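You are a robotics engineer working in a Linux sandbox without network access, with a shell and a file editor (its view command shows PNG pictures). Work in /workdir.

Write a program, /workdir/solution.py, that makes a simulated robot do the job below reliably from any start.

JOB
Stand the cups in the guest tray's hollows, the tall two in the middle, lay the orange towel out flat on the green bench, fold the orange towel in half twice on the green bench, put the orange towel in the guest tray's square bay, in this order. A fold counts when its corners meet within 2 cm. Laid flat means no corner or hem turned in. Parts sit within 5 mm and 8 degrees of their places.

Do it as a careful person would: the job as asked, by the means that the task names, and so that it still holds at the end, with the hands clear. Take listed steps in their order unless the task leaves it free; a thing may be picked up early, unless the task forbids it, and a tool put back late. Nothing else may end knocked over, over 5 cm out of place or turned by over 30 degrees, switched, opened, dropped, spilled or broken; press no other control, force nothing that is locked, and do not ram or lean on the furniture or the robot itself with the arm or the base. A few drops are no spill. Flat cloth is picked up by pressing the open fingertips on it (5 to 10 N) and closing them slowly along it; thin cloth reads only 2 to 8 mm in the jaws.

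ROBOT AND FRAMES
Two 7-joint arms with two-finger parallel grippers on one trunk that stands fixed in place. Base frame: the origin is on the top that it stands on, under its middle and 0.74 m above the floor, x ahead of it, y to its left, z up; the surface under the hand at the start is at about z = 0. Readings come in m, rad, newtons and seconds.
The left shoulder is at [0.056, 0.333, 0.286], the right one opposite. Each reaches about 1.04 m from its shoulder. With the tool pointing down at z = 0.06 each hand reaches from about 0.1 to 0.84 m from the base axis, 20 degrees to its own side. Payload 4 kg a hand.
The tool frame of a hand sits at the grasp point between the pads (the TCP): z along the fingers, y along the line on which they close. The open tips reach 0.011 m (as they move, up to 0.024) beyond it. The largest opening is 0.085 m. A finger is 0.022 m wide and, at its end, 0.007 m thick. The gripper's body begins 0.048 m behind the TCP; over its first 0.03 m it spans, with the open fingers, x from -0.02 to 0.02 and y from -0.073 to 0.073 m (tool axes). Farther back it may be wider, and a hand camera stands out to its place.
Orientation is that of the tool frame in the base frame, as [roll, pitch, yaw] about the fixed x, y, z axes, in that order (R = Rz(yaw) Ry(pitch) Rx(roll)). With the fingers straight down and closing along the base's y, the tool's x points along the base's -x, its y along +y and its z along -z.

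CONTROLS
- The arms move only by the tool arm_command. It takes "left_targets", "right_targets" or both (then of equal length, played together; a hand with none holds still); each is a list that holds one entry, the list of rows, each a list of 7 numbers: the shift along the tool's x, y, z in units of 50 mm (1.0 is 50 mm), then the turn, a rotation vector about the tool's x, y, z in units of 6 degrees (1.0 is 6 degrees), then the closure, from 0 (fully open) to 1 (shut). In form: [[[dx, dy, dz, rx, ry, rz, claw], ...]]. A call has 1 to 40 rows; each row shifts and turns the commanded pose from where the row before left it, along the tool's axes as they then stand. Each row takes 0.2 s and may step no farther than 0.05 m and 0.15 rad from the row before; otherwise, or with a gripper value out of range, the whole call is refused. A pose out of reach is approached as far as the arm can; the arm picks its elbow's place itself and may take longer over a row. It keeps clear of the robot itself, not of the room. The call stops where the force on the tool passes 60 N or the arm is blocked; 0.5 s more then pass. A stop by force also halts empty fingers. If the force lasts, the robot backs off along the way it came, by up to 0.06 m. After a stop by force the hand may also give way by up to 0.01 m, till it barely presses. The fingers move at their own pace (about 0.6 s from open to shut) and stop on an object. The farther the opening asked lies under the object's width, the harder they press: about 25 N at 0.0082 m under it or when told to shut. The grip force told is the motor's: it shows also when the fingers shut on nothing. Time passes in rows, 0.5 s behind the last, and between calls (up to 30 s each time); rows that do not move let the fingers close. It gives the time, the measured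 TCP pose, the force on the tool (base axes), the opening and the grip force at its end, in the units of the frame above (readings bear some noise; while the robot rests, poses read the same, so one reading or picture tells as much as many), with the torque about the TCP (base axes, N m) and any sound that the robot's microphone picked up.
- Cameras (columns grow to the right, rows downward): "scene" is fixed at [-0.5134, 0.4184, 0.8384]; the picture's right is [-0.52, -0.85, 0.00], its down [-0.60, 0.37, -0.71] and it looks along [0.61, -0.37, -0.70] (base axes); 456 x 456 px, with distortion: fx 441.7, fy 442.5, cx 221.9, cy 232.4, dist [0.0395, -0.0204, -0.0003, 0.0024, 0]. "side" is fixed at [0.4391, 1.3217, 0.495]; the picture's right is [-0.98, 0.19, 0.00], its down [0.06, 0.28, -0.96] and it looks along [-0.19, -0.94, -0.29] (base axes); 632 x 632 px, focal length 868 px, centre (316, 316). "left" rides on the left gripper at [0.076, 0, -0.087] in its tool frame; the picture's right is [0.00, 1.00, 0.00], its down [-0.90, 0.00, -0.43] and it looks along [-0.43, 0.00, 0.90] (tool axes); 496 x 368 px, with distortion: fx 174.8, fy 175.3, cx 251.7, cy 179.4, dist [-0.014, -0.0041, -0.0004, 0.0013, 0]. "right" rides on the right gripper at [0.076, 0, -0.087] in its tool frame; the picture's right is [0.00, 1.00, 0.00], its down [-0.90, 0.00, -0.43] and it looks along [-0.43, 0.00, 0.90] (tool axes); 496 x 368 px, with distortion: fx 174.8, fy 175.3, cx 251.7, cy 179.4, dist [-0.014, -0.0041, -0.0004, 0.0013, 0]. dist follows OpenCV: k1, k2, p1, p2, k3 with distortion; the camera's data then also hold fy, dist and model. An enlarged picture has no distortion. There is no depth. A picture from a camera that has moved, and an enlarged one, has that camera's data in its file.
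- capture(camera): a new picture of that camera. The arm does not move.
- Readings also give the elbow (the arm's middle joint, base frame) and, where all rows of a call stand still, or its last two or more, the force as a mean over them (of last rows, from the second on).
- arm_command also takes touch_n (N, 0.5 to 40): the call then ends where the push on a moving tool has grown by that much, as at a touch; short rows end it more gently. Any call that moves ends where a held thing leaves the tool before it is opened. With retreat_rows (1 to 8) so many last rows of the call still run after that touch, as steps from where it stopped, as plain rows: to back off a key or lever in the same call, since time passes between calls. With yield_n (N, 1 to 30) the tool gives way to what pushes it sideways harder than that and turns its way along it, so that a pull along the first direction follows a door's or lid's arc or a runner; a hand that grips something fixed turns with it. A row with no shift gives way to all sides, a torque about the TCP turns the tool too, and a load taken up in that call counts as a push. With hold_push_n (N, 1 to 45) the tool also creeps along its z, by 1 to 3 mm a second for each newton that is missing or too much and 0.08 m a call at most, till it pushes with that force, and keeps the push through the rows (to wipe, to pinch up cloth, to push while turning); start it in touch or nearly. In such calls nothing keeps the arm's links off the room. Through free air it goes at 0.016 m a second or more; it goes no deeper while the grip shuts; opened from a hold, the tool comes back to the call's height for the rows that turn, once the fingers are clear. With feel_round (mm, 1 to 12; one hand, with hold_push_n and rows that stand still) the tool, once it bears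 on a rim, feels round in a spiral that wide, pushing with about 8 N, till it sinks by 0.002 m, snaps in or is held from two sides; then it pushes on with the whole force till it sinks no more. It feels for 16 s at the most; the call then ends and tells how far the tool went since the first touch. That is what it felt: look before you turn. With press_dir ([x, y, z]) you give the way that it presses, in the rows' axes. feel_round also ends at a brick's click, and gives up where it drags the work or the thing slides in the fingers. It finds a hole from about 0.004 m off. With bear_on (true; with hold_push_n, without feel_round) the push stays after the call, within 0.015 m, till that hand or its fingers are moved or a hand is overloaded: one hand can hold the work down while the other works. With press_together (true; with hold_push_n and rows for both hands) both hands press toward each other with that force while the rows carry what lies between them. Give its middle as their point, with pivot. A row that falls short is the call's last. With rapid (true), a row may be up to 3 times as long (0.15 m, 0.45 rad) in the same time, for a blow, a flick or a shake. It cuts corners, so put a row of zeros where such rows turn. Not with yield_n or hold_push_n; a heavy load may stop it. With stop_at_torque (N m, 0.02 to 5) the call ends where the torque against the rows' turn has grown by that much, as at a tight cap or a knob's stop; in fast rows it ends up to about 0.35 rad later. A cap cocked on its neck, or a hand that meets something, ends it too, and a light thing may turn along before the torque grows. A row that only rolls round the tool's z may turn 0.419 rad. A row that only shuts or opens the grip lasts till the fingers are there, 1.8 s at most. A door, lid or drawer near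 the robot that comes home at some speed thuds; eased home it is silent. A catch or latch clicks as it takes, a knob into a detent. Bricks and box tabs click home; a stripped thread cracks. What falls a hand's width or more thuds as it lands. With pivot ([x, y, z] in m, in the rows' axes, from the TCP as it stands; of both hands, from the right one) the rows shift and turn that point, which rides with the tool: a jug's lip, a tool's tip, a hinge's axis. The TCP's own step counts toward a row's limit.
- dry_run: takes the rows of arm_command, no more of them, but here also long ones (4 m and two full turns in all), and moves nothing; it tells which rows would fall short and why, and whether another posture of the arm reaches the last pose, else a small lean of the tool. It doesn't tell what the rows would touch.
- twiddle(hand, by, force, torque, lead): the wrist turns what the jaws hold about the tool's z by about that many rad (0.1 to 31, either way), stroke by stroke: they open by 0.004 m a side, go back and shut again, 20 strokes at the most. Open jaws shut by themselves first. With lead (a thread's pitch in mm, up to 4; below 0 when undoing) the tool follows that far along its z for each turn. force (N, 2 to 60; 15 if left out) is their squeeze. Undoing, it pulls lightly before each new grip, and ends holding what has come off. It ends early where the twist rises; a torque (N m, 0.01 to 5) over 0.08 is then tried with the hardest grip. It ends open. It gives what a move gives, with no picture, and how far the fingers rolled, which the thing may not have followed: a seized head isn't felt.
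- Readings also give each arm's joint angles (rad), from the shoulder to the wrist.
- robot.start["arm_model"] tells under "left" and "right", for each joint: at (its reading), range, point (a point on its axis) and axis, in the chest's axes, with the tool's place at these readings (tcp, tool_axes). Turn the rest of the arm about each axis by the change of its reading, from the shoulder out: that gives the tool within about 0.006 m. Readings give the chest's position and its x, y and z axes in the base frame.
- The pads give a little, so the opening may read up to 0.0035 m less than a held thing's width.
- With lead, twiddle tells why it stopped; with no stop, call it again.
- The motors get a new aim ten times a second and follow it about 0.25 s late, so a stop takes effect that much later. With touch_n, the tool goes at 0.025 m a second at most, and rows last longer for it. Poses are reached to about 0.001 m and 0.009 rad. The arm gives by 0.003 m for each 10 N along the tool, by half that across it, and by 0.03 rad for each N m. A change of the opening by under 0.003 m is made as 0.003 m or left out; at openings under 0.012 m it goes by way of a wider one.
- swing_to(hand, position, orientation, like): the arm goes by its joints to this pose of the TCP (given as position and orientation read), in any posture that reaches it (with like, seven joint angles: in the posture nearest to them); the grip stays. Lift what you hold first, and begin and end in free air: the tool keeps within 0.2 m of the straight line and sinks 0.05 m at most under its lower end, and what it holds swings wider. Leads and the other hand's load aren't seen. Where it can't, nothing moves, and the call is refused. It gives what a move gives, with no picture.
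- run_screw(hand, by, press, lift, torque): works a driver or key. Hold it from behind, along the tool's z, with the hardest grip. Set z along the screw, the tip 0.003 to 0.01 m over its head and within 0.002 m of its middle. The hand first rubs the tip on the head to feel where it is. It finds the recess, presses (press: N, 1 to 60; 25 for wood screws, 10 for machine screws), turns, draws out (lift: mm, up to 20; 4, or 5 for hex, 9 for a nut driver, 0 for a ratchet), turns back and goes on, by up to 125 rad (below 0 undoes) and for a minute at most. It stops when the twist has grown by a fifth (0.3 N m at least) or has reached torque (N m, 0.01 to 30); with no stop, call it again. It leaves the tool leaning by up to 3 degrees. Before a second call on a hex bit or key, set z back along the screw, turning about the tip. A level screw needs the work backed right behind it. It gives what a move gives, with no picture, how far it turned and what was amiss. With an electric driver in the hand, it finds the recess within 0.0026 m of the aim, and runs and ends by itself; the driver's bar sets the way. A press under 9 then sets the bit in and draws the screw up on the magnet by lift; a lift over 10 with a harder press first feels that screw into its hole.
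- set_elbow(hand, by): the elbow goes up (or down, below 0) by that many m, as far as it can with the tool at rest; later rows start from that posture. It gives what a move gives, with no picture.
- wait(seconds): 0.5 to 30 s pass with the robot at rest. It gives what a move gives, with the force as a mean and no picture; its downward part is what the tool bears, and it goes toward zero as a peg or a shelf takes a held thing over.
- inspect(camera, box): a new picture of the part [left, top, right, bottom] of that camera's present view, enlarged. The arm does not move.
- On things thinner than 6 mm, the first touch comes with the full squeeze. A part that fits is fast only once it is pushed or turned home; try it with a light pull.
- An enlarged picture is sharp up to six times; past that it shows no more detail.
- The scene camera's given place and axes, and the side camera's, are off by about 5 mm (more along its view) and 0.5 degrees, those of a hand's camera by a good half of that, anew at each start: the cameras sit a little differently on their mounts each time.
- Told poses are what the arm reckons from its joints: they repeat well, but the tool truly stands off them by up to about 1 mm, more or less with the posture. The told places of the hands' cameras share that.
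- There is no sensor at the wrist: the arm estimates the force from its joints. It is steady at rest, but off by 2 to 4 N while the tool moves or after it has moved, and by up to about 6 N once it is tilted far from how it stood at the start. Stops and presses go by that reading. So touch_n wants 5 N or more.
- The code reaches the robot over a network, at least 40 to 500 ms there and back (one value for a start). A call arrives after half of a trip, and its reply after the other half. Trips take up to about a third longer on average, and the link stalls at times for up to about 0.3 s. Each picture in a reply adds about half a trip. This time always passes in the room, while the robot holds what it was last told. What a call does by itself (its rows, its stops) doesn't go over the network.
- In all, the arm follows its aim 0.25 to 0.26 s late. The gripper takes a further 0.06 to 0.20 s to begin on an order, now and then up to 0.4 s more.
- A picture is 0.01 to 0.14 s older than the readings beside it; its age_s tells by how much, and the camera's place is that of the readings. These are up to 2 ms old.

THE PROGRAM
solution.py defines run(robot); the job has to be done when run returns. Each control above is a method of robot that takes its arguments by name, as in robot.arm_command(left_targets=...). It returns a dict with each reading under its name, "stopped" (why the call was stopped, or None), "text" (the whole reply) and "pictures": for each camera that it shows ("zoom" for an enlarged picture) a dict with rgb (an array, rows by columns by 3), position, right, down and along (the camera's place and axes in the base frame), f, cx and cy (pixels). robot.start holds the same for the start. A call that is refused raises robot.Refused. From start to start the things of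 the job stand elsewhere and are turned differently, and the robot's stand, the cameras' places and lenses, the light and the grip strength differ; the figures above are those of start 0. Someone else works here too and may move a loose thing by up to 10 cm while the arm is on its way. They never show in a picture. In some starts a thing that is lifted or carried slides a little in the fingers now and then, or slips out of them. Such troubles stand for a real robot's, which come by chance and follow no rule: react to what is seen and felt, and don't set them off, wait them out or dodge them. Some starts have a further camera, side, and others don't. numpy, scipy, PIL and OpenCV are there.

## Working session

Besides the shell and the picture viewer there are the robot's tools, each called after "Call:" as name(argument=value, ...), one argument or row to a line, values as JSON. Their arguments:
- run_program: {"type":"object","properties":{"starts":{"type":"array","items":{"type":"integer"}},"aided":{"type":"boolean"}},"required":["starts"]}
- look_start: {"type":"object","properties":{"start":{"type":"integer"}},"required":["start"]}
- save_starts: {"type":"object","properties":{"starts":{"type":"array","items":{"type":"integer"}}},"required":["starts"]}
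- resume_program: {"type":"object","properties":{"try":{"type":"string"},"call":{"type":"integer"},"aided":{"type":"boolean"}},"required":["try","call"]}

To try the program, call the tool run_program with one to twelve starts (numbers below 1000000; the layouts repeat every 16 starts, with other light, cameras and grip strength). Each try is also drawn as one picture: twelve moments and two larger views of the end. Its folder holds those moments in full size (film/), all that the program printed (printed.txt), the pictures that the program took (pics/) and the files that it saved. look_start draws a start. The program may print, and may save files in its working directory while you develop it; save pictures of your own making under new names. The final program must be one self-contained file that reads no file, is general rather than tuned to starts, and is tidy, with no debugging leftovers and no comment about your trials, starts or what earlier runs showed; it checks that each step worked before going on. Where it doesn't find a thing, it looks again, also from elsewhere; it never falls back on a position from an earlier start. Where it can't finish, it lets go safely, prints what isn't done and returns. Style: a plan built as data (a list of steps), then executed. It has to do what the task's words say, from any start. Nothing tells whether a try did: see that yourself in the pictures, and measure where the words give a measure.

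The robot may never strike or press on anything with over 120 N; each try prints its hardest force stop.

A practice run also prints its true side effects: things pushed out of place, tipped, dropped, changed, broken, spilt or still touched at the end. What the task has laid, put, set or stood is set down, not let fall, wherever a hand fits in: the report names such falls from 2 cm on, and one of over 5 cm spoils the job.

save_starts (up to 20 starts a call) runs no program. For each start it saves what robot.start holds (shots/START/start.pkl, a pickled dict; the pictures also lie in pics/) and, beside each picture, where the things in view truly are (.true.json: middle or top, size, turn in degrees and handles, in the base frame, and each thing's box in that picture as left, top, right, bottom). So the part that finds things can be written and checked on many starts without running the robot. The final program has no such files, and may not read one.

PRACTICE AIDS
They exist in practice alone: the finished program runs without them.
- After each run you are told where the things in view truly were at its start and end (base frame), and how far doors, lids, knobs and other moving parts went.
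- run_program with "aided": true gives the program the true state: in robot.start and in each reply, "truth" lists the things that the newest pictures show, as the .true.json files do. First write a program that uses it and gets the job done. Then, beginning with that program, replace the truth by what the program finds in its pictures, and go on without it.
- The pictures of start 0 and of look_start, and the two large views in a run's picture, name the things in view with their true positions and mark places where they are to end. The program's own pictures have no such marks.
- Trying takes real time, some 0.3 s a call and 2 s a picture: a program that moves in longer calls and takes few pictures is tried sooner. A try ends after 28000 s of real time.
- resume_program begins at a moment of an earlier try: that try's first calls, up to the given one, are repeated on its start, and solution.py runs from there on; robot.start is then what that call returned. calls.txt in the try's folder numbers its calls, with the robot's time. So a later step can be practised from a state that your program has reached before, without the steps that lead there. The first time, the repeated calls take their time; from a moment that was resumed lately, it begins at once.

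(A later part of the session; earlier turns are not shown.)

```bash
cd /workdir; cat src/30_outline.py src/40_cloth.py src/45_spread.py
```

```text
# ---------------------------------------------------------------- seeing the towel

TOWEL_SIDE = 0.275


class Outline:
    """The towel's outline on a top view, counter-clockwise in steps of 2 mm."""

    def __init__(self, view, mask):
        self.view, self.mask = view, mask
        self.area = mask.sum() * view.cell ** 2
        self.centre = view.grid[mask].mean(axis=0)
        self.whole = not (ndimage.binary_dilation(mask, iterations=3) & ~ndimage.binary_erosion(view.seen)).any()
        contours, _ = cv2.findContours(mask.astype(np.uint8), cv2.RETR_EXTERNAL, cv2.CHAIN_APPROX_NONE)
        line = view.place(max(contours, key=len)[:, 0, ::-1])
        if cv2.contourArea(line.astype(np.float32), True) < 0:
            line = line[::-1]
        line = ndimage.gaussian_filter1d(line, 1.0, axis=0, mode="wrap")
        line = np.vstack([line, line[:1]])
        run = np.concatenate([[0], np.cumsum(np.linalg.norm(np.diff(line, axis=0), axis=1))])
        self.line = np.stack([np.interp(np.arange(0, run[-1], 0.002), run, line[:, k]) for k in (0, 1)], axis=1)

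    def angles(self, steps):
        """The inner angle at each point of the outline, between the points so many steps before and after."""
        ahead, behind = np.roll(self.line, -steps, 0) - self.line, np.roll(self.line, steps, 0) - self.line
        return (np.arctan2(behind[:, 1], behind[:, 0]) - np.arctan2(ahead[:, 1], ahead[:, 0])) % (2 * np.pi)

    def tips(self):
        """Indices of the points where the outline comes to a tip."""
        angle = (self.angles(7) + self.angles(14)) / 2
        sharpest = ndimage.minimum_filter1d(angle, 21, mode="wrap")
        return np.flatnonzero((angle == sharpest) & (angle < np.radians(140)))

    def inward(self, index):
        near = self.line[np.arange(index - 16, index + 17) % len(self.line)]
        return unit(near.mean(axis=0) - self.line[index])

    def stretch(self, first, last):
        return self.line[np.arange(first, first + (last - first) % len(self.line) + 1) % len(self.line)]

    @cached_property
    def quad(self):
        return fit_quad(self.line)

    @cached_property
    def corners(self):
        """The points of the outline that are nearest to the quad's corners."""
        return self.line[np.linalg.norm(self.line[:, None] - self.quad, axis=-1).argmin(axis=0)]

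    @property
    def sides(self):
        return np.linalg.norm(np.roll(self.corners, -1, 0) - self.corners, axis=1)

    @property
    def lacks(self):
        """For each corner of the quad, how far short of it the cloth ends."""
        return np.linalg.norm(self.corners - self.quad, axis=1)

    @property
    def bluntness(self):
        """The same, with more added where the cloth does not come to a square tip, as where a corner is turned in."""
        near = np.linalg.norm(self.line - self.corners[:, None], axis=-1) < 0.012
        return self.lacks + 0.03 * (np.where(near, self.angles(8), np.pi).min(axis=1) - np.radians(100))

    def cover(self, points):
        """The share of each row of points that lies on cloth."""
        return self.view.value(self.mask, points).mean(axis=-1)


def find_towel(view, tray):
    """The outline of the largest orange patch on the bench or the tray, or None. The wood is near that colour, so over
    the tray only a full orange counts."""
    strong = opened((view.red > 0.45) & (view.yellow > 0.1) & view.seen, max(1, round(0.004 / view.cell)))
    weak = (view.red > 0.24) & (view.yellow > -0.05) & view.seen
    wood = tray.covers(view.grid, 0.012)
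    weak &= ~wood | (ndimage.binary_dilation(strong, disc(max(1, round(0.003 / view.cell)))) & (view.red > 0.42))
    ground = wood | (np.abs(view.red - view.yellow) < 0.12) & (np.abs(view.red) < 0.12)
    labels, count = ndimage.label(opened(weak, 1))
    seeds = np.bincount(labels[strong], minlength=count + 1)[1:] * view.cell ** 2
    for label in 1 + np.argsort(-seeds)[:np.sum(seeds > 0.003)]:
        mask = ndimage.binary_fill_holes(labels == label)
        round_it = (cv2.dilate(np.uint8(mask), disc(round(0.015 / view.cell))) > 0) & ~mask & view.seen
        if ground[round_it].mean() > 0.4:
            return Outline(view, mask)
    return None


TOWEL_VANTAGES = ((0.42, -0.12), (0.4, 0.15), (0.35, -0.35), (0.25, -0.05), (0.45, 0.4))


def towel_from(job, spot, half, z):
    """The towel's outline in an enlarged picture round this spot, or None."""
    job.rig.look_from(np.array([min(spot[0] + 0.02, 0.5), max(spot[1], -0.15)]), 0.33, 0.7)
    picture = job.rig.close_up(square(spot, half, 0.0))
    towel = find_towel(TopView(picture, spot, half + 0.03, z), job.tray)
    if towel and towel.area < 0.035 and not job.folds:
        return find_towel(TopView(picture, spot, half + 0.03, 0.012), job.tray)
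    return towel


def look_at_towel(job):
    """Take the towel's whole outline: where it was left, or else wherever it is found."""
    z = 0.002 + 0.002 * job.folds
    for spot, half in [job.towel_left] * bool(job.towel_left) + [(np.array(spot), 0.32) for spot in TOWEL_VANTAGES]:
        towel = towel_from(job, spot, half, z)
        for _ in range(2):
            if towel and (half > 0.25 or not towel.whole):
                half = 0.2
                towel = towel_from(job, towel.centre, half, z)
        if towel and towel.whole:
            job.towel, job.towel_left = towel, (towel.centre, 0.2)
            seen_towel(job)  # DEV
            return
    raise Trouble("the towel is nowhere to be seen")


def rank_edges(outline):
    """Pairs of tips, likeliest first, that may be the two ends of one hem."""
    tips, angle = outline.tips(), outline.angles(14)
    ranked = []
    for first, last in permutations(tips, 2):
        a, b = outline.line[first], outline.line[last]
        between, span = outline.stretch(first, last), dist(a, b)
        if span < 0.15 or 0.002 * len(between) > 1.6 * span:
            continue
        inward = (between - a) @ leftward(unit(b - a))
        crooked = 0.5 * np.abs(inward).mean() + 2.5 * np.maximum(inward, 0).mean()
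        blunt = sum(max(0.0, angle[i] - np.radians(95)) for i in (first, last))
        misfit = max(0.4 * (TOWEL_SIDE - span), 2 * (span - TOWEL_SIDE - 0.008), 0)
        ranked.append((crooked + 0.03 * blunt + misfit, first, last))
    return sorted(ranked)


def fit_quad(line):
    """The four corners, counter-clockwise, where straight lines along an outline's four sides meet."""
    corners = cv2.boxPoints(cv2.minAreaRect((1000 * line).astype(np.float32))).astype(float) / 1000
    if cv2.contourArea(corners.astype(np.float32), True) < 0:
        corners = corners[::-1]
    for band in (0.03, 0.012, 0.006):
        sides = []
        for a, b in zip(corners, np.roll(corners, -1, 0)):
            along = (line - a) @ unit(b - a) / dist(a, b)
            near = line[(along > 0.12) & (along < 0.88) & (np.abs((line - a) @ leftward(unit(b - a))) < band)]
            if len(near) < 10:
                near = np.array([a, b])
            dx, dy, x, y = cv2.fitLine((1000 * near).astype(np.float32), cv2.DIST_L1, 0, 0.01, 0.001).ravel()
            sides.append([-dy, dx, (dx * y - dy * x) / 1000])
        sides = np.array(sides, float)
        corners = np.array([np.linalg.lstsq(sides[[k - 1, k], :2], sides[[k - 1, k], 2], rcond=None)[0] for k in range(4)])
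    return corners

# ---------------------------------------------------------------- handling cloth

LAYER = 0.0012                       # thickness of one layer of the towel
STACKS = (LAYER, 0.002, 0.0034)      # of the towel under the fingertips, by the number of its folds
PRESS = 0.003                        # how far under the touch the fingertips aim, for about 6 N
CLOSING = 0.007                      # how far the jaws close in one row of a pinch


def together(ways, index):
    return {h: way[index] for h, way in ways.items()}


def stack_height(job):
    return job.tray.floor(job.towel.centre) + STACKS[job.folds]


def press_on(rig, poses, height, depth=PRESS):
    """Bring the fingertips down on cloth that they touch at about this height; gives the poses that press on it."""
    rig.approach({h: p.but(z=ABOVE) for h, p in poses.items()})
    rig.move({h: [p.but(z=height + above) for above in (0.018, 0.006, -0.0027)] for h, p in poses.items()}, pressing=True)
    return {h: p.but(z=rig.read_pose(h).z - depth) for h, p in poses.items()}


def pinch(rig, grips, stays=None, height=LAYER, lift=0.025):
    """Press the open fingertips on the cloth and close them along it; gives the hands that then hold it.
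    `stays` points to each hand's finger that stays in place; without it, both move."""
    rows = round(max(p.opening for p in grips.values()) / CLOSING)
    ways = {}
    for h, start in press_on(rig, grips, height).items():
        shut = (start.shifted(stays[h] * start.opening / 2) if stays else start).but(opening=0.0)
        ways[h] = [start.blend(shut, f) for f in np.linspace(0, 1, rows + 1)] + [shut.shifted(up=up) for up in (PRESS, 0.005, 0.01, lift)]
    rig.move(ways)
    note('HELD', [rig.width(h) for h in grips]); show(rig, 'pinched')  # DEV
    return [h for h in grips if holds(rig, h)]


def holds(rig, hand):
    return rig.width(hand) > 0.4 * LAYER


def smooth_out(rig, openings, stays=None, height=LAYER):
    """Let go with the fingertips pressed on the cloth, which draws the pinched ridge flat."""
    rows = max(4, round(max(openings.values()) / 0.009))
    ways = {}
    for h, opening in openings.items():
        shut = rig.pose[h].but(z=height - 0.0012, roll=0.0)
        apart = (shut.shifted(-stays[h] * opening / 2) if stays else shut).but(opening=opening)
        ways[h] = rig.eased(h, [shut.blend(apart, f) for f in np.linspace(0, 1, rows + 1)]
                            + [apart.shifted(up=up) for up in (0.002, 0.02, 0.08)])
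    rig.move(ways)
    show(rig, 'released')  # DEV


def inner_fingers(grips):
    """For each hand, the way to its finger that is nearer to the other hand."""
    middle = np.mean([p.xy for p in grips.values()], axis=0)
    across = {h: leftward(toward(p.heading)) for h, p in grips.items()}
    return {h: across[h] * np.sign(across[h] @ (middle - p.xy)) for h, p in grips.items()}

# ---------------------------------------------------------------- laying the towel flat

PINCH = 0.035                        # opening of the jaws for a pinch of one layer
HANG = 0.305                         # height from which the towel hangs free by an edge
HANG_BY_CORNER = 0.41
LAYING = ((0.0, 0.275), (0.02, 0.254), (0.085, 0.236), (0.135, 0.19), (0.28, 0.043), (0.29, 0.03))  # run, height
LANDING = ((0.0, 0.0, 0.02), (-0.004, 0.012, 0.002), (0.04, 0.0, 0.002))  # onward, inward, height


def spots_near(outline, index, heading):
    """Grips near a tip of the outline that have cloth under and between both fingers, with their costs."""
    pad = np.array(list(product((-0.009, -0.003, 0.003, 0.009), (PINCH / 2 + 0.002, PINCH / 2 + 0.008))))
    between = np.array(list(product((-0.009, 0, 0.009), np.linspace(-PINCH / 2, PINCH / 2, 7))))
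    offsets = 0.003 * np.array(list(product(range(-18, 19), repeat=2)))
    places = outline.line[index] + offsets[np.argsort(np.linalg.norm(offsets, axis=1))]
    spots = []
    for turn in np.radians(range(-75, 76, 15)):
        axes = np.array([toward(heading + turn), leftward(toward(heading + turn))])
        covered = [outline.cover(places[:, None] + part @ axes) for part in (between, pad, -pad)]
        good = places[(covered[0] > 0.95) & (covered[1] > 0.7) & (covered[2] > 0.7)]
        spots += [(dist(place, outline.line[index]) + 0.006 * abs(turn), Pose(place, 0.0, heading + turn, PINCH))
                  for place in good[:41:40]]
    return sorted(spots, key=lambda spot: spot[0])


@dataclass
class Edge:
    """An edge of the towel to lift it by: the outline's points at its ends, by hand."""
    outline: Outline
    ends: dict
    inward: np.ndarray
    clean: bool

    @property
    def middle(self):
        return self.outline.line[list(self.ends.values())].mean(axis=0)

    @property
    def along(self):
        return unit(self.outline.line[self.ends["left"]] - self.outline.line[self.ends["right"]])

    @property
    def heading(self):
        return bearing(self.along) - np.pi / 2

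    @property
    def onward(self):
        """Whether the edge gets laid away from the robot (1) or toward it (-1), so that the same face stays up."""
        return -np.sign(self.inward @ toward(self.heading))

    def spots(self, hand):
        if not self.clean:
            return spots_near(self.outline, self.ends[hand], self.heading)
        end, along = self.outline.line[self.ends[hand]], -SIDE[hand] * self.along
        return [(deeper, Pose(end + (0.025 + deeper) * along + (0.012 + deeper / 2) * self.inward, 0.0, self.heading, PINCH))
                for deeper in (0.0, 0.009, 0.018)]

    def way(self, hand, grip, centre):
        """The poses of one hand: pinch, turn the edge square to the robot, hang, lay down."""
        half = dist(*self.outline.line[list(self.ends.values())]) / 2 - 0.04
        start = centre - [0.2 if self.onward > 0 else -0.165, 0]
        across = leftward(toward(grip.heading))
        shut = grip.shifted(-SIDE[hand] * np.sign(across @ self.along) * across * self.clean * PINCH / 2).but(opening=0.0)
        turning = [Pose((1 - f) * self.middle + f * start + SIDE[hand] * half * leftward(toward((1 - f) * self.heading)),
                        0.11 + f * (HANG - 0.11), grip.heading - f * self.heading, 0.0, (1 - f) * grip.lean)
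                   for f in np.linspace(0, 1, 4)]
        return [grip, shut] + turning + [turning[-1].shifted([self.onward * run, 0]).but(z=z) for run, z in LAYING]


@dataclass
class Laid:
    """What the hands know of the edge that they laid down last."""
    middle: np.ndarray
    onward: float
    trusted: bool                    # it was a single hem, and laying it once more is worth a try

    def is_same(self, edge):
        return dist(edge.middle, self.middle) < 0.06


def likely_edges(outline, laid):
    """The outline's edges, those first that most likely are one hem from corner to corner."""
    edges = []
    for cost, first, last in rank_edges(outline):
        a, b = outline.line[first], outline.line[last]
        ends = dict(zip(("right", "left"), sorted((first, last), key=lambda i: bearing(outline.line[i] + [0.1, 0]))))
        edge = Edge(outline, ends, leftward(unit(b - a)), cost < 0.012 and dist(a, b) > 0.25)
        if laid and laid.is_same(edge):
            cost += -0.01 if laid.trusted else 0.04
        edges.append((cost + 0.003 * edge.clean * abs(edge.heading), edge))
    return [edge for _, edge in sorted(edges, key=lambda pair: pair[0])]


def held_apart(ways, span):
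    """These ways, with the hands so far apart from the lift on."""
    middles = [(p.xy + q.xy) / 2 for p, q in zip(*ways.values())]
    return {h: way[:2] + [p.but(xy=m + span / 2 * unit(p.xy - m)) for p, m in zip(way[2:], middles[2:])] for h, way in ways.items()}


def plan_spread(rig, edge, centre, allowed):
    """The cheapest pair of ways for this edge that keeps the arms apart, or None."""
    choices = {h: [] for h in HANDS}
    for h in HANDS:
        spots = [spot for spot in edge.spots(h) if allowed(spot[1])][:10]
        for (cost, grip), lean in product(spots, (0, 0.12, -0.12, 0.24, -0.24)):
            choices[h] += [(cost + 0.04 * effort, way) for effort, way in rig.fits(h, edge.way(h, grip.but(lean=lean), centre))]
    slack = 0.006 if edge.clean else -0.008
    return rig.easiest_pair(choices, lambda ways: held_apart(ways, dist(ways["left"][1].xy, ways["right"][1].xy) + slack))


def spread(job, edge, ways):
    """Lift the towel by both ends of an edge, draw that edge taut and lay the towel down, dragging it out."""
    rig, grips = job.rig, together(ways, 0)
    holding = pinch(rig, grips, inner_fingers(grips) if edge.clean else None)
    if len(holding) < 2:
        job.missed += [grips[h].xy for h in HANDS if h not in holding]
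        return smooth_out(rig, {h: 0.04 for h in HANDS}, inner_fingers(grips))
    hem = edge.clean and max(rig.width(h) for h in HANDS) < 2.3 * LAYER
    job.towel_left = job.work, 0.2
    again = job.laid is not None and job.laid.is_same(edge)
    job.missed, job.laid = [], Laid((ways["left"][-1].xy + ways["right"][-1].xy) / 2, edge.onward, hem and not again)
    rig.move({h: way[2:6] for h, way in ways.items()}, step=0.035)
    show(rig, 'hang')  # DEV
    taut = (rig.force("right") - rig.force("left"))[1] / 2 > 2.5
    if not (edge.clean or taut) and all(rig.width(h) > LAYER for h in HANDS):
        rig.move({h: way[5:6] for h, way in held_apart(ways, 0.29).items()}, step=0.003, touch_n=6)
        ways = held_apart(ways, dist(rig.pose["left"].xy, rig.pose["right"].xy) - 0.002)
        note('SPAN', dist(rig.pose["left"].xy, rig.pose["right"].xy))  # DEV
    holding = [h for h in HANDS if holds(rig, h)]
    if len(holding) == 2:
        rig.move({h: rig.eased(h, way[6:]) for h, way in ways.items()}, step=0.025)
        rig.move({h: rig.eased(h, [way[-1].shifted([edge.onward * onward, -SIDE[h] * inward]).but(z=z) for onward, inward, z in LANDING])
                  for h, way in ways.items()}, step=0.008)
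        smooth_out(rig, {h: PINCH for h in HANDS}, inner_fingers(rig.pose))
    elif holding:
        job.laid, hand = None, holding[0]
        rig.park(OTHER[hand])
        rig.go(hand, *rig.eased(hand, held_apart(ways, 0.12)[hand][6:]), step=0.025)
        smooth_out(rig, {hand: PINCH})


def hang_out(job, tips):
    """Lift the towel by its top layer at one of these tips, so that it falls open, and lay it down at length."""
    rig, towel = job.rig, job.towel
    for index, hand in product(tips, ("right", "left")):
        outward = -towel.inward(index)
        spots = [spot for _, spot in spots_near(towel, index, bearing(outward) + np.pi / 2) if job.allows(spot)]
        if not spots:
            continue
        grip = spots[0].but(opening=PINCH - 0.004)
        shut = grip.but(opening=0.0)
        hanging = shut.but(xy=job.work - 0.2 * AHEAD, z=HANG_BY_CORNER, heading=grip.heading - wrap(bearing(outward)))
        laying = ((0.02, 0.36), (0.08, 0.32), (0.35, 0.016), (0.37, 0.006))
        way = rig.fit(hand, [grip, shut.but(z=0.2), shut.blend(hanging, 0.5).but(xy=job.work, z=0.36), hanging]
                      + [hanging.shifted(run * AHEAD).but(z=z) for run, z in laying])
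        if way:
            break
    else:
        raise Trouble("no hand gets to a corner of the towel")
    height = job.tray.floor(grip.xy) + STACKS[job.folds]
    if not pinch(rig, {hand: way[0]}, height=height):
        job.missed.append(grip.xy)
        return smooth_out(rig, {hand: PINCH}, height=height)
    job.missed, job.laid, job.towel_left = [], None, (job.work, 0.22)
    job.folds, job.most_seen = 0, 0.0
    rig.go(hand, *way[1:], step=0.03)
    smooth_out(rig, {hand: PINCH})


def lies_flat(job):
    """Whether the towel shows its full square. The more it has been handled, the more waviness is let pass."""
    towel, slack = job.towel, min(max(job.passes - 4, 0) / 5, 1.0)
    return (not job.folds and towel.area > 0.072 - 0.0015 * slack and towel.bluntness.max() < 0.02 + 0.003 * slack
            and towel.sides.min() > 0.256 - 0.004 * slack)


def flatten(job):
    """One go at the towel: spread it by an edge or, where it is folded or that gets no further, hang it out by a corner."""
    towel = job.towel
    if job.folds or job.tray.covers(towel.line, 0.0).mean() > 0.25:
        job.passes = 0
        corner = open_corners(job)[0][0] if job.folds else job.work - LEFT
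        note('HANGOUT')  # DEV
        return hang_out(job, sorted(towel.tips(), key=lambda index: dist(towel.line[index], corner)))
    job.passes += 1
    job.idle = 0 if towel.area > min(job.most_seen + 0.003, 0.07) else job.idle + 1
    job.most_seen = max(job.most_seen, towel.area)
    for edge in likely_edges(towel, job.laid) if job.idle < 3 or job.missed else []:
        ways = plan_spread(job.rig, edge, job.work, job.allows)
        if ways:
            seen_plan(job, edge, ways)  # DEV
            return spread(job, edge, ways)
    note('HANGOUT')  # DEV
    hang_out(job, sorted(towel.tips(), key=towel.angles(14).item))
```

```bash
cd /workdir; cat dev/devhead.py dev/devtail.py dev/xlib.py dev/mk.sh; cat dev/s.sh; cat dev/trk.py
```

```text
# ---- dev only
import os, time, pickle
def note(*a):
    with open('log.txt','a') as f: print(*[np.round(x,4).tolist() if isinstance(x,np.ndarray) else round(x,4) if isinstance(x,float) else x for x in a],file=f)
def note_reply(rig,control,r):
    if control in('capture','inspect'): return
    ex={k:v for k,v in r.items() if not k.startswith(('left_','right_','chest','left joints','right joints','stopped in')) and k not in('text','t','pictures','truth','stopped')}
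    note('  t',r.get('t'),control[:3],*[f"| {h[0]} {np.round(r[h+'_position'],4).tolist()} F{r[h+'_force']} w{r[h+'_width']} g{r[h+'_gripper_force']} ez{r[h+'_elbow'][2]:.2f} q{np.round(r[h+'_joint angles'],1).tolist()}".replace(', ',',') for h in HANDS],str(r['stopped'] or '')[:90],str(ex or '')[:300])
def true_towel(rig):
    t=[t for t in rig.state.get('truth',[]) if t['name']=='orange towel']; return t[0] if t else None
def show(rig,tag=''):
    t=true_towel(rig)
    if t: note('TOWEL',tag,t['own_corners'],t['lies_open'],t['top_z'])
COUNT=[0]
def save_view(tag,view,marks=(),rig=None,lines=()):
    COUNT[0]+=1
    im=np.ascontiguousarray(np.clip(view.rgb*view.seen[...,None],0,255).astype(np.uint8)[...,::-1])
    px=lambda p:tuple(int(round(v)) for v in ((np.asarray(p[:2])-view.origin)/view.cell)[::-1])
    for p in marks: cv2.circle(im,px(p),4,(255,255,255),1)
    for a,b in lines: cv2.line(im,px(a),px(b),(255,255,0),1)
    t=rig and true_towel(rig)
    if t:
        for p in t['own_corners']: cv2.circle(im,px(p),2,(255,0,0),-1)
    cv2.imwrite(f'v{COUNT[0]:02d}_{tag}.png',im)
    d=dict(view.picture.data); d['truth']=t; d['used']=(view.picture.position,view.picture.axes); d['origin']=view.origin; d['shape']=view.seen.shape
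    pickle.dump(d,open(f'v{COUNT[0]:02d}_{tag}.pkl','wb'))
def keep(rig,tag,P):
    COUNT[0]+=1; d=dict(P.data); d['truth']=rig.state.get('truth'); d['pose']=rig.pose['left'].__dict__.copy(); d['mount']=rig.mount; pickle.dump(d,open(f'k{COUNT[0]:02d}_{tag}.pkl','wb'))
def things(rig,tag):
    note('CUPS',tag,[(t['name'][0],t['centre'],t['tilt']) for t in rig.state.get('truth',[]) if 'cup' in t['name'] or t['name']=='guest tray'])
def gaps(rig,tag,way=np.array([0,1.])):
    t=true_towel(rig)
    if t: C=np.array(t['own_corners']); note('GAPS',tag,'along',np.round(1000*C[:,:2]@way).astype(int),'across',np.round(1000*C[:,:2]@leftward(way)).astype(int),t['lies_open'],t['top_z'],'z',np.round(1000*C[:,2]).astype(int))
def seen_towel(job):
    o,rig=job.towel,job.rig; tag=['s','fold1','fold2'][job.folds] if not job.tray.covers(o.centre,0) else 'bay'; t=true_towel(rig)
    show(rig,tag); save_view(tag,o.view,o.line[o.tips()],rig)
    if tag=='s': note('AREA',o.area,o.sides,o.bluntness,t and t['lies_open'])
    else: gaps(rig,{'fold1':'1','fold2':'2'}.get(tag,tag)); note('SIZE',np.round(1000*np.linalg.norm(o.quad-np.roll(o.quad,1,0),axis=1)).astype(int),np.round(1000*o.lacks).astype(int))
    if tag=='bay': note('BAY',np.round(1000*(o.quad.mean(0)-job.tray.bay)).astype(int),t and np.round(1000*(np.array(t['centre'][:2])-job.tray.bay)).astype(int),round(np.degrees(wrap(bearing(o.quad[0]-o.quad[1]+o.quad[3]-o.quad[2]),np.pi/2))))
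def seen_plan(job,edge,ways):
    G=together(ways,0); o=job.towel; note('EDGE',edge.clean,min(job.rig.gap(*q) for q in zip(ways['left'],ways['right'])),G); save_view('plan',o.view,[p.xy for p in G.values()],job.rig,[[o.line[i] for i in edge.ends.values()]])
try: KK=int(os.getcwd().split('start')[-1])
except Exception: KK=0
def side_snap(rig,tag,hand='left'):
    if 'snap' in globals() and tag!='stroked':
        p=rig.pose[hand]; snap(rig,tag,at_height(p.xy,min(p.z,0.09) if tag!='free' else 0.01),0.06,hand)

def seen_tips(job,pictures,corner,axes,floor):
    COUNT[0]+=1; t=true_towel(job.rig); tag='bay' if floor>0 else f'fold{job.folds}'
    pickle.dump(dict(views=[dict(p.data) for p in pictures],truth=t,corner=corner,axes=axes,z=floor,mount=job.rig.mount,folds=job.folds,quad=job.towel.quad),open(f'c{COUNT[0]:02d}_{tag}.pkl','wb'))
    tips=job.tips[-1]; s=''
    if t:
        C=np.array(t['own_corners']); C=np.column_stack([(C[:,:2]-corner)@axes.T,C[:,2]-floor]); C=C[np.argsort(np.linalg.norm(C,axis=1))][:2*job.folds]; C=C[np.argsort(C[:,2])]
        s=f'true {1000*gap_between(C):.0f}/{1000*gap_between(C[:,:2]):.0f} {np.round(1000*C).astype(int).tolist()}'
    note('TIPS',tag,len(pictures),f'est {1000*gap_between(tips):.0f}',np.round(1000*tips[np.argsort(tips[:,2])]).astype(int),s)
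_run=run
def run(robot):
    try: _run(robot)
    except Exception:
        import traceback; note(traceback.format_exc()); print('failed')

# ---- experiment helpers
def snap(rig,tag,look,half,cam='right'):
    position,axes=rig.measured(cam); lens=rig.lens
    pts=look+half*np.array(list(product((-1,1),(-1,1),(-0.5,0.5))))
    seen=(pts-position-axes@CAMERA_PLACE)@axes@CAMERA_AXES
    px=[lens['cx'],lens['cy']]+lens['f']*seen[:,:2]/np.maximum(seen[:,2:],0.02)
    size=np.array(lens['rgb'].shape[1::-1]); low=np.clip(px.min(0),0,size-40); high=np.clip(px.max(0),low+40,size)
    d=rig.call('inspect',camera=cam,box=[int(v) for v in (*low,*high)])['pictures']['zoom']
    COUNT[0]+=1; im=np.ascontiguousarray(np.asarray(d['rgb'])[...,::-1]); cv2.putText(im,f'{tag} w{1000*rig.width(cam):.1f}',(5,25),0,0.9,(255,0,0),2); cv2.imwrite(f'p{COUNT[0]:02d}_{tag}.png',im)
def quick_job(robot,tray=(0.42,0.23)):
    job=Job(robot); job.tray=Tray(np.array(tray),0.0)
    for t in robot.start.get('truth',[]):
        if t['name']=='guest tray': job.tray=Tray(np.array(t['centre'][:2]),0.0)
    job.rig.lens=job.rig.picture().data
    return job
#!/bin/bash
cd /workdir; cat src/10_core.py dev/devhead.py "$@" > solution.py; python3 -m py_compile solution.py && date
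#!/bin/bash
# s.sh RUN: short summary
cd /workdir; for d in $(ls -d runs/$1_start* | sort -t t -k3 -n); do echo "== ${d##*start} passes $(grep -c ^AREA $d/log.txt) f1 $(grep '^TIPS fold1' $d/log.txt | sed 's/.*true \([0-9]*\).*/\1/' | tr '\n' ' ') $(tail -1 $d/printed.txt | cut -c1-60)"; awk '/DONE fold the towel in half$/{f=1} /DONE lay/{f=0} f||/^(TROUB|RESTART|Trace)|Error/' $d/log.txt | grep -v "^TIPS fold1" | grep -E "^(TIPS|VAR|RESTART|TROUBLE|HANGOUT|BAY|HELD|Trace)|Error" | sed 's/, /,/g; s/\(est [0-9inf]*\) .* true/\1 true/; s/^TIPS //' | awk '/^(HELD|VAR|BAY)/{printf "%s; ",$0; next} {print ""; printf "   %s  ",$0} END{print ""}' | cut -c1-250; done
"""trk.py RUNPREFIX [starts]: corner offsets (x,y,z mm) by corner id relative to the lowest corner after fold 2"""
import sys,re,ast,numpy as np,glob
ds=[d for r in sys.argv[1].split(',') for d in sorted(glob.glob(f'/workdir/runs/{r}*'),key=lambda d:int(d.split('start')[1])) if len(sys.argv)<3 or d.split('start')[1] in sys.argv[2:]]
for d in ds:
    o=None; print(d.split('/')[-1]); ends=None
    for l in open(d+'/log.txt'):
        m=re.match(r'GAPS (\S+) along (\[.*?\]) across (\[.*?\]) (\S+) (\S+) z (\[.*?\])',l)
        if (l.startswith(('HELD','VAR','BAY','TROUBLE','SIZE')) and (o is not None or ends is not None)) or 'Error' in l: print('   ',l.strip())
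        if not m: continue
        C=np.array([-np.array(ast.literal_eval(m[3])),ast.literal_eval(m[2]),ast.literal_eval(m[6])]).T
        if m[1]=='1':
            s=np.argsort(C[:,1]); lo,hi=[p[np.argsort(C[p,2],kind='stable')] for p in (s[:2],s[2:])]; ends=(lo,hi); o=None
            print('  fold1   ',*[(C[p[1]]-C[p[0]]).tolist() for p in ends])
        if m[1]=='2' and o is None:
            if ends is None: o=np.argsort(C[:,2],kind='stable')
            else: b,t=sorted(ends,key=lambda p:C[p,2].mean()); o=[b[0],b[1],t[1],t[0]]
        if o is not None:
            D=C[:,None]-C; print(f'  {m[1]:8s}',C[o[0]].tolist(),*[(C[i]-C[o[0]]).tolist() for i in o[1:]],'top',m[5],f'gap {np.linalg.norm(D,axis=-1).max():.0f}/{np.linalg.norm(D[...,:2],axis=-1).max():.0f}')
```

```bash
cd /workdir; python3 dev/trk.py 070 | cut -c1-150
```

```text
070_start224
  fold1    [6, 1, 6] [-4, 2, 0]
    SIZE [278, 134, 278, 140] [1, 1, 11, 0]
    HELD [0.0046]
  2        [483, -217, 1] [5, 0, 2] [-9, -16, 8] [-11, -22, 1] top 0.019 gap 27/27
    SIZE [136, 143, 144, 137] [1, 11, 2, 2]
    VAR comb
  2        [481, -216, 1] [6, 0, 2] [-8, -14, 8] [-11, -21, 0] top 0.018 gap 27/27
    SIZE [137, 143, 144, 137] [1, 11, 2, 2]
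    HELD [0.0105]
  pinched  [474, -225, 1] [5, 0, 2] [-6, -10, 9] [-14, -20, 2] top 0.026 gap 28/28
  bay      [531, 172, 7] [4, 1, 4] [0, 8, 8] [-7, -12, 8] top 0.028 gap 21/21
    SIZE [138, 137, 142, 145] [2, 3, 9, 5]
    BAY [5, -4] [5, -4] 7
    VAR slide
  bay      [520, 169, 7] [4, 0, 4] [2, 7, 8] [-7, -12, 8] top 0.029 gap 21/21
    SIZE [140, 137, 141, 146] [2, 4, 8, 7]
    BAY [1, 0] [1, 0] 0
070_start227
  fold1    [4, -2, 2] [-3, -7, 6]
    SIZE [274, 138, 278, 135] [1, 4, 4, 1]
    HELD [0.0029]
  2        [483, -221, 1] [3, -2, 1] [1, -1, 6] [1, -2, 11] top 0.019 gap 11/4
    SIZE [139, 137, 135, 140] [3, 1, 2, 3]
    HELD [0.0044]
  pinched  [491, -221, 1] [3, -2, 1] [1, -1, 5] [9, 8, 10] top 0.025 gap 16/12
  bay      [532, 183, 7] [3, -3, 1] [1, -4, 4] [8, 8, 8] top 0.024 gap 14/14
    SIZE [135, 141, 153, 142] [2, 4, 9, 3]
    BAY [7, 7] [8, 5] 12
070_start228
  fold1    [2, -1, 3] [-2, -2, 8]
    SIZE [138, 275, 136, 275] [2, 1, 3, 7]
    HELD [0.0044]
  2        [479, -257, 1] [2, -1, 2] [-18, -3, 1] [-8, 2, 28] top 0.029 gap 29/20
    SIZE [139, 139, 134, 139] [3, 1, 3, 4]
    VAR comb
  2        [477, -256, 1] [3, 0, 2] [-16, 1, 2] [-4, -3, 17] top 0.021 gap 20/19
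    SIZE [140, 139, 135, 139] [3, 2, 3, 4]
    HELD [0.0032]
  pinched  [473, -264, 1] [2, -1, 2] [-15, 1, 2] [4, 5, 16] top 0.025 gap 24/19
  bay      [520, 165, 7] [1, 0, 1] [-9, -5, 2] [3, 11, 8] top 0.026 gap 21/20
    SIZE [140, 138, 143, 137] [4, 2, 5, 1]
    BAY [0, -1] [2, -3] 2
    VAR draw 0.011 0.016 0.022 -0.003
  bay      [519, 164, 7] [2, -1, 1] [-5, -8, 3] [3, 6, 12] top 0.026 gap 18/16
    SIZE [141, 139, 143, 136] [4, 3, 5, 0]
    BAY [1, -2] [3, -4] 1
070_start229
  fold1    [0, 2, 4] [2, -5, 12]
    SIZE [279, 137, 275, 137] [1, 6, 8, 3]
    HELD [0.0048]
  2        [481, -223, 1] [2, 3, 1] [-10, -23, 5] [-13, -18, 14] top 0.018 gap 29/29
    SIZE [138, 145, 144, 139] [2, 10, 3, 1]
    VAR comb
  2        [481, -222, 1] [2, 2, 1] [-10, -24, 5] [-12, -18, 13] top 0.018 gap 29/29
    SIZE [138, 145, 145, 139] [1, 10, 3, 2]
    HELD [0.0037]
  pinched  [474, -229, 1] [2, 2, 1] [-12, -22, 10] [-6, -8, 11] top 0.027 gap 29/28
  bay      [518, 177, 7] [2, 5, 1] [-8, -14, 12] [-5, -1, 12] top 0.026 gap 24/21
    SIZE [142, 148, 135, 140] [3, 9, 6, 1]
    BAY [-1, 7] [-1, 6] -1
    VAR comb
  bay      [518, 177, 7] [2, 5, 1] [-8, -15, 8] [-6, -3, 13] top 0.025 gap 23/22
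    SIZE [141, 149, 137, 141] [4, 9, 6, 1]
    BAY [-1, 6] [-1, 6] -2
070_start230
  fold1    [6, 0, 4] [2, -3, 6]
    SIZE [137, 275, 137, 279] [1, 1, 3, 5]
    HELD [0.0029]
  2        [460, -220, 1] [6, 0, 2] [2, -12, 3] [0, -12, 6] top 0.02 gap 14/13
    SIZE [140, 139, 139, 138] [2, 5, 2, 2]
    VAR comb
  2        [459, -219, 1] [6, 0, 2] [2, -12, 3] [1, -12, 6] top 0.019 gap 14/13
    SIZE [141, 140, 137, 138] [3, 4, 2, 2]
    HELD [0.004]
  pinched  [458, -225, 1] [6, -1, 2] [2, -13, 3] [1, -12, 5] top 0.023 gap 13/13
  bay      [466, 176, 7] [4, 0, 1] [2, -8, 5] [2, -7, 7] top 0.023 gap 10/8
    SIZE [141, 141, 141, 139] [2, 2, 2, 2]
    BAY [-3, 5] [0, 3] 2
070_start231
  fold1    [1, -3, 4] [6, -3, 1]
    SIZE [276, 137, 278, 136] [2, 7, 7, 1]
    HELD [0.0032]
  2        [482, -231, 1] [3, -4, 2] [0, -7, 3] [-3, -3, 6] top 0.017 gap 8/7
    SIZE [139, 141, 137, 140] [2, 5, 4, 4]
    HELD [0.0041]
  pinched  [483, -234, 1] [3, -4, 2] [0, -7, 3] [-1, -3, 5] top 0.022 gap 8/7
  bay      [516, 175, 7] [4, -2, 1] [0, -7, 3] [-1, -2, 6] top 0.022 gap 8/7
    SIZE [142, 141, 146, 142] [3, 2, 7, 2]
    BAY [-3, 6] [-2, 2] 2
070_start232
  fold1    [5, -4, 1] [1, -5, 1]
    SIZE [275, 133, 280, 140] [2, 1, 9, 0]
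    HELD [0.0032]
  2        [481, -215, 1] [5, -5, 1] [-1, -10, 7] [-2, -5, 10] top 0.018 gap 12/10
    SIZE [139, 141, 140, 139] [1, 4, 3, 3]
    HELD [0.0105]
  pinched  [478, -222, 1] [5, -5, 1] [-2, -10, 8] [0, -2, 11] top 0.022 gap 13/10
  bay      [525, 166, 7] [5, -3, 1] [-1, -6, 11] [4, 14, 7] top 0.025 gap 21/21
    SIZE [140, 138, 143, 146] [3, 1, 5, 3]
    BAY [3, -4] [4, -5] 6
    VAR comb
  bay      [522, 169, 7] [5, -3, 1] [-1, -7, 11] [5, 11, 8] top 0.025 gap 19/19
    SIZE [141, 138, 144, 147] [3, 1, 6, 3]
    BAY [0, -2] [1, -3] 6
070_start233
  fold1    [4, -2, 3] [1, -5, 2]
    SIZE [135, 277, 138, 282] [2, 1, 6, 7]
    HELD [0.0028]
  2        [462, -138, 1] [3, -2, 1] [2, -17, 0] [0, -17, 6] top 0.022 gap 18/17
    SIZE [143, 137, 142, 140] [4, 3, 3, 2]
    VAR comb
  2        [460, -137, 1] [3, -2, 1] [2, -17, 0] [0, -17, 6] top 0.021 gap 18/17
    SIZE [144, 137, 140, 140] [3, 2, 3, 2]
    HELD [0.0053]
  pinched  [462, -138, 1] [3, -2, 1] [4, -16, 1] [3, -13, 8] top 0.026 gap 17/16
  bay      [477, 331, 7] [2, 0, 1] [6, -3, 4] [6, 1, 8] top 0.022 gap 10/7
    SIZE [135, 143, 146, 137] [1, 6, 2, 2]
    BAY [4, 7] [6, 5] 7
070_start234
  fold1    [3, -2, 7] [3, -7, 3]
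    SIZE [135, 272, 138, 282] [2, 1, 5, 8]
    HELD [0.0027]
  2        [482, -217, 1] [3, -2, 2] [-1, -9, 4] [-4, -8, 9] top 0.02 gap 13/9
    SIZE [141, 140, 137, 140] [3, 4, 3, 3]
    HELD [0.0039]
  pinched  [482, -221, 1] [3, -2, 2] [0, -9, 3] [-3, -7, 8] top 0.021 gap 11/9
  bay      [519, 177, 7] [3, -2, 2] [1, -8, 4] [-1, -5, 9] top 0.025 gap 10/8
    SIZE [141, 141, 144, 142] [2, 2, 5, 1]
    BAY [-1, 6] [0, 3] 2
070_start235
  fold1    [3, 1, 3] [5, -4, 1]
    SIZE [275, 135, 279, 136] [1, 5, 8, 1]
    HELD [0.0031]
  2        [482, -169, 1] [4, 2, 0] [-5, -16, 5] [-6, -14, 7] top 0.019 gap 21/20
    SIZE [140, 143, 140, 138] [3, 7, 2, 2]
    VAR comb
  2        [482, -167, 1] [4, 1, 0] [-5, -17, 4] [-5, -15, 8] top 0.019 gap 21/20
    SIZE [140, 143, 140, 138] [3, 7, 1, 3]
    HELD [0.0041]
  pinched  [481, -173, 1] [3, 2, 0] [-6, -16, 3] [-6, -13, 7] top 0.023 gap 20/20
  bay      [519, 228, 7] [3, 2, 0] [-3, -12, 5] [-2, -7, 9] top 0.023 gap 16/15
    SIZE [140, 143, 145, 140] [4, 2, 6, 1]
    BAY [-2, 7] [0, 6] 1
070_start237
  fold1    [1, -3, 2] [-2, -9, 11]
    SIZE [136, 273, 138, 282] [1, 1, 6, 4]
    HELD [0.0032]
  2        [485, -220, 1] [1, -3, 1] [-1, -5, 2] [-1, -3, 10] top 0.017 gap 10/5
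    SIZE [137, 136, 137, 140] [2, 1, 2, 2]
    HELD [0.0032]
  pinched  [486, -228, 1] [1, -3, 1] [-1, -5, 2] [5, 7, 10] top 0.029 gap 16/13
  bay      [524, 168, 7] [1, -1, 1] [0, -3, 2] [5, 11, 8] top 0.029 gap 16/15
    SIZE [135, 139, 146, 135] [3, 2, 8, 1]
    BAY [2, -2] [3, -2] 6
    VAR draw 0.014 0.016 0.022 -0.003
  bay      [524, 168, 7] [1, -1, 1] [0, -3, 2] [5, 11, 8] top 0.029 gap 16/15
    SIZE [136, 138, 146, 135] [2, 2, 8, 1]
    BAY [2, -2] [3, -2] 5
070_start238
  fold1    [5, 0, 2] [-1, -4, 11]
    SIZE [138, 274, 135, 279] [0, 2, 2, 8]
    HELD [0.0028]
  2        [483, -221, 1] [4, 0, 2] [0, -7, 1] [-2, -7, 9] top 0.019 gap 12/9
    SIZE [140, 139, 139, 138] [4, 4, 2, 3]
    HELD [0.0045]
  pinched  [483, -227, 1] [4, 0, 2] [-1, -8, 0] [-2, -6, 8] top 0.023 gap 10/9
  bay      [518, 175, 7] [3, 0, 2] [0, -7, 1] [-1, -4, 9] top 0.023 gap 10/8
    SIZE [140, 143, 143, 141] [3, 2, 4, 1]
    BAY [-2, 6] [1, 5] 2
```

```bash
cd /workdir; python3 dev/trk.py 069 | grep -E "start|HELD|fold1|pinched|free|  2  " | cut -c1-150
```

```text
069_start208
  fold1    [-2, 7, 14] [-2, -2, 2]
    HELD [0.0079]
  2        [483, -216, 2] [-2, 7, 14] [-21, 1, 15] [43, 187, -1] top 0.029 gap 197/197
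069_start209
  fold1    [3, 1, 1] [1, -6, 9]
    HELD [0.0029]
  2        [486, -217, 1] [4, 1, 2] [3, -1, 2] [2, -1, 13] top 0.019 gap 13/4
    HELD [0.0099]
  pinched  [483, -225, 1] [4, -1, 2] [3, -2, 2] [3, 0, 14] top 0.025 gap 14/4
069_start210
069_start211
  fold1    [4, -1, 1] [-1, -7, 4]
    HELD [0.0028]
  2        [485, -216, 1] [2, -1, 1] [8, 10, 7] [10, 16, 12] top 0.019 gap 22/19
    HELD [0.0091]
  pinched  [483, -221, 1] [3, -2, 1] [9, 10, 5] [12, 16, 11] top 0.029 gap 23/20
069_start212
  fold1    [7, 4, 8] [5, -2, 6]
    HELD [0.0028]
  2        [483, -213, 1] [8, 3, 3] [-3, -11, 4] [-8, -2, 10] top 0.031 gap 18/18
    HELD [0.0031]
  pinched  [478, -222, 1] [7, 2, 3] [-4, -11, 5] [-4, 5, 8] top 0.03 gap 17/17
069_start213
  fold1    [4, -4, 2] [1, -6, 6]
    HELD [0.008]
  2        [481, -215, 1] [4, -4, 0] [10, 3, 2] [8, -4, 11] top 0.024 gap 14/10
    HELD [0.0072]
  pinched  [485, -219, 1] [4, -4, 0] [11, 3, 2] [11, 2, 10] top 0.031 gap 15/11
069_start214
  fold1    [5, -4, 3] [4, -5, 5]
    HELD [0.0032]
  2        [463, -215, 1] [5, -5, 1] [3, -6, 6] [0, 0, 10] top 0.022 gap 11/7
    HELD [0.0035]
  pinched  [464, -221, 1] [5, -5, 1] [4, -6, 5] [8, 8, 10] top 0.036 gap 16/15
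069_start215
069_start216
  fold1    [4, 0, 2] [-7, -6, 2]
    HELD [0.0028]
  2        [484, -218, 1] [4, 0, 1] [-4, -7, 5] [-1, -3, 13] top 0.02 gap 13/11
    HELD [0.0037]
  pinched  [481, -226, 1] [3, -1, 1] [-4, -7, 8] [3, 5, 12] top 0.033 gap 14/14
069_start217
  fold1    [5, -4, 3] [-6, 4, 0]
    HELD [0.0029]
  2        [460, -139, 1] [4, -4, 1] [4, 0, 8] [12, 3, 3] top 0.023 gap 13/12
    HELD [0.0061]
  pinched  [465, -143, 1] [4, -4, 1] [7, 6, 8] [11, 3, 3] top 0.027 gap 13/11
069_start218
  fold1    [4, -3, 7] [0, -2, 2]
    HELD [0.0035]
  2        [483, -218, 1] [4, -2, 1] [7, -7, 4] [4, -8, 6] top 0.02 gap 11/10
    HELD [0.0039]
  pinched  [484, -216, 1] [4, -3, 1] [7, -9, 4] [4, -8, 7] top 0.036 gap 12/11
069_start219
  fold1    [6, -2, 2] [2, -5, 3]
    HELD [0.0029]
  2        [482, -162, 1] [5, -2, 1] [10, 5, 4] [10, 9, 9] top 0.019 gap 16/13
    HELD [0.004]
  pinched  [477, -173, 1] [4, -3, 1] [11, 4, 4] [15, 16, 11] top 0.032 gap 25/22
```

```bash
cd /workdir; for k in 224 228 229 227 230 231 232 233 234 235 237 238; do echo "== $k"; awk '/DONE fold the towel in half$/{f=1} f' runs/070_start$k/log.txt | grep -E "^(GAPS (1|pinched|end|free|2)|HELD|TOUCH)" | head -7 | cut -c1-150; done
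```

```text
== 224
TOUCH -0.0002 0.019 0.0196 [0.1, -2.9, 6.3]
HELD [0.0046]
GAPS pinched along [35, -213, -213, 25] across [-464, -484, -489, -473] 0.46 0.043 z [22, 1, 7, 43]
GAPS end along [-187, -214, -213, -222] across [-458, -484, -489, -463] 0.25 0.037 z [37, 1, 7, 36]
GAPS free along [-219, -214, -213, -235] across [-469, -484, -490, -472] 0.27 0.021 z [20, 1, 4, 10]
GAPS 2 along [-233, -217, -217, -239] across [-474, -483, -488, -472] 0.27 0.019 z [9, 1, 3, 2]
GAPS 2 along [-230, -216, -216, -237] across [-473, -481, -487, -470] 0.27 0.018 z [9, 1, 3, 1]
== 228
TOUCH -0.0002 0.019 0.0196 [0.4, 1.2, 5.3]
HELD [0.0044]
GAPS pinched along [43, -215, -216, 16] across [-472, -483, -485, -466] 0.46 0.037 z [6, 1, 4, 37]
GAPS end along [-171, -216, -216, -213] across [-464, -483, -484, -459] 0.25 0.039 z [32, 2, 5, 26]
GAPS free along [-207, -216, -216, -220] across [-474, -483, -485, -466] 0.25 0.032 z [32, 1, 3, 4]
GAPS 2 along [-255, -257, -258, -260] across [-471, -479, -481, -461] 0.26 0.029 z [29, 1, 3, 2]
GAPS 2 along [-259, -256, -256, -255] across [-473, -477, -480, -461] 0.26 0.021 z [18, 1, 3, 3]
== 229
TOUCH -0.0004 0.019 0.0176 [-0.5, 0.6, 6.8]
HELD [0.0048]
GAPS pinched along [30, -216, -214, -2] across [-464, -481, -480, -473] 0.45 0.031 z [17, 1, 5, 28]
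GAPS end along [-188, -216, -214, -214] across [-448, -481, -482, -466] 0.25 0.044 z [31, 1, 2, 18]
GAPS free along [-212, -216, -214, -220] across [-463, -481, -483, -470] 0.26 0.028 z [28, 1, 2, 22]
GAPS 2 along [-241, -223, -220, -246] across [-468, -481, -483, -471] 0.27 0.018 z [15, 1, 2, 6]
GAPS 2 along [-240, -222, -220, -246] across [-469, -481, -483, -471] 0.27 0.018 z [14, 1, 2, 6]
== 227
TOUCH -0.0002 0.019 0.0276 [0.9, 0.2, 7.0]
HELD [0.0029]
GAPS pinched along [42, -219, -220, 24] across [-470, -483, -487, -481] 0.47 0.031 z [6, 1, 2, 30]
GAPS end along [-176, -220, -222, -219] across [-470, -483, -485, -476] 0.25 0.033 z [32, 2, 6, 21]
GAPS free along [-217, -220, -222, -221] across [-483, -483, -486, -483] 0.25 0.022 z [19, 1, 2, 6]
GAPS 2 along [-223, -221, -223, -222] across [-484, -483, -486, -484] 0.25 0.019 z [12, 1, 2, 7]
TOUCH -0.0005 0.0571 0.0596 [-1.0, 2.2, 3.2]
== 230
TOUCH -0.0001 0.019 0.0206 [-0.5, -0.5, 4.9]
HELD [0.0029]
GAPS pinched along [42, -217, -217, 26] across [-449, -460, -466, -463] 0.47 0.032 z [9, 1, 4, 32]
GAPS end along [-177, -218, -218, -217] across [-447, -460, -465, -457] 0.26 0.036 z [33, 2, 7, 27]
GAPS free along [-218, -218, -218, -223] across [-458, -460, -465, -460] 0.26 0.021 z [16, 1, 2, 6]
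GAPS 2 along [-232, -220, -220, -232] across [-460, -460, -466, -462] 0.25 0.02 z [7, 1, 3, 4]
GAPS 2 along [-231, -219, -219, -231] across [-460, -459, -465, -461] 0.26 0.019 z [7, 1, 3, 4]
== 231
TOUCH -0.0007 0.019 0.0186 [0.1, -0.5, 4.9]
HELD [0.0032]
GAPS pinched along [34, -217, -221, 20] across [-467, -482, -483, -484] 0.47 0.033 z [16, 1, 5, 33]
GAPS end along [-186, -218, -221, -218] across [-463, -482, -483, -477] 0.27 0.035 z [35, 1, 5, 23]
GAPS free along [-215, -218, -221, -224] across [-476, -482, -485, -481] 0.27 0.022 z [17, 1, 2, 5]
GAPS 2 along [-234, -231, -235, -238] across [-479, -482, -485, -482] 0.27 0.017 z [7, 1, 3, 4]
TOUCH -0.0001 0.0571 0.0596 [-1.2, 1.2, 5.8]
== 232
TOUCH -0.0004 0.019 0.0196 [-0.3, 1.0, 6.1]
HELD [0.0032]
GAPS pinched along [37, -214, -218, 27] across [-477, -482, -487, -484] 0.46 0.032 z [10, 1, 2, 32]
GAPS end along [-181, -215, -219, -213] across [-468, -481, -486, -478] 0.25 0.034 z [33, 1, 4, 32]
GAPS free along [-216, -215, -219, -224] across [-478, -481, -486, -480] 0.26 0.02 z [15, 1, 2, 11]
GAPS 2 along [-220, -215, -220, -225] across [-479, -481, -486, -480] 0.27 0.018 z [11, 1, 2, 8]
TOUCH -0.0003 0.048 0.0526 [0.2, -0.3, 4.3]
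== 233
TOUCH 0.0003 0.019 0.0226 [-2.8, -0.9, 7.0]
HELD [0.0028]
GAPS pinched along [121, -134, -136, 114] across [-452, -463, -466, -459] 0.47 0.031 z [7, 2, 5, 30]
GAPS end along [-98, -135, -137, -138] across [-450, -462, -465, -458] 0.26 0.039 z [32, 3, 6, 25]
GAPS free along [-136, -135, -137, -145] across [-463, -463, -466, -462] 0.26 0.021 z [15, 1, 2, 5]
GAPS 2 along [-155, -138, -140, -155] across [-462, -462, -465, -464] 0.26 0.022 z [7, 1, 2, 1]
GAPS 2 along [-154, -137, -139, -154] across [-460, -460, -463, -462] 0.26 0.021 z [7, 1, 2, 1]
== 234
TOUCH -0.0006 0.019 0.0206 [-1.9, -1.1, 4.9]
HELD [0.0027]
GAPS pinched along [39, -212, -214, 28] across [-473, -483, -486, -482] 0.47 0.032 z [11, 1, 8, 31]
GAPS end along [-183, -213, -214, -214] across [-469, -483, -486, -480] 0.26 0.035 z [34, 2, 11, 28]
GAPS free along [-213, -213, -215, -222] across [-480, -483, -486, -483] 0.26 0.021 z [16, 1, 4, 6]
GAPS 2 along [-225, -217, -219, -226] across [-478, -482, -485, -481] 0.27 0.02 z [10, 1, 3, 5]
TOUCH -0.0003 0.0571 0.0646 [-0.4, 1.9, 6.2]
== 235
TOUCH -0.0004 0.019 0.0246 [-1.4, -1.9, 5.3]
HELD [0.0031]
GAPS pinched along [88, -164, -162, 80] across [-474, -482, -485, -484] 0.47 0.03 z [9, 1, 4, 30]
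GAPS end along [-132, -164, -163, -169] across [-467, -482, -485, -475] 0.25 0.034 z [33, 1, 3, 23]
GAPS free along [-167, -164, -163, -175] across [-475, -482, -485, -477] 0.27 0.021 z [15, 1, 1, 8]
GAPS 2 along [-183, -169, -167, -185] across [-476, -482, -486, -477] 0.27 0.019 z [8, 1, 1, 6]
GAPS 2 along [-182, -167, -166, -184] across [-477, -482, -486, -477] 0.26 0.019 z [9, 1, 1, 5]
== 237
TOUCH -0.0003 0.019 0.0206 [-0.5, 0.8, 4.8]
HELD [0.0032]
GAPS pinched along [40, -218, -221, 24] across [-474, -485, -486, -482] 0.48 0.033 z [6, 1, 3, 33]
GAPS end along [-182, -219, -222, -219] across [-476, -485, -485, -478] 0.25 0.038 z [30, 1, 5, 21]
GAPS free along [-220, -219, -222, -224] across [-484, -485, -486, -484] 0.26 0.02 z [17, 1, 2, 3]
GAPS 2 along [-223, -220, -223, -225] across [-484, -485, -486, -484] 0.25 0.017 z [11, 1, 2, 3]
TOUCH -0.0006 0.048 0.0526 [-2.5, 2.2, 3.4]
== 238
TOUCH -0.0004 0.019 0.0176 [-1.0, -0.4, 4.1]
HELD [0.0028]
GAPS pinched along [41, -218, -218, 29] across [-470, -484, -488, -481] 0.47 0.033 z [10, 1, 3, 33]
GAPS end along [-180, -220, -219, -214] across [-469, -483, -487, -478] 0.26 0.038 z [33, 2, 4, 25]
GAPS free along [-217, -220, -219, -222] across [-479, -483, -487, -482] 0.26 0.021 z [16, 1, 3, 3]
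GAPS 2 along [-228, -221, -221, -228] across [-481, -483, -487, -483] 0.26 0.019 z [10, 1, 3, 2]
TOUCH -0.0002 0.0571 0.0616 [-0.2, -1.5, 3.7]
```

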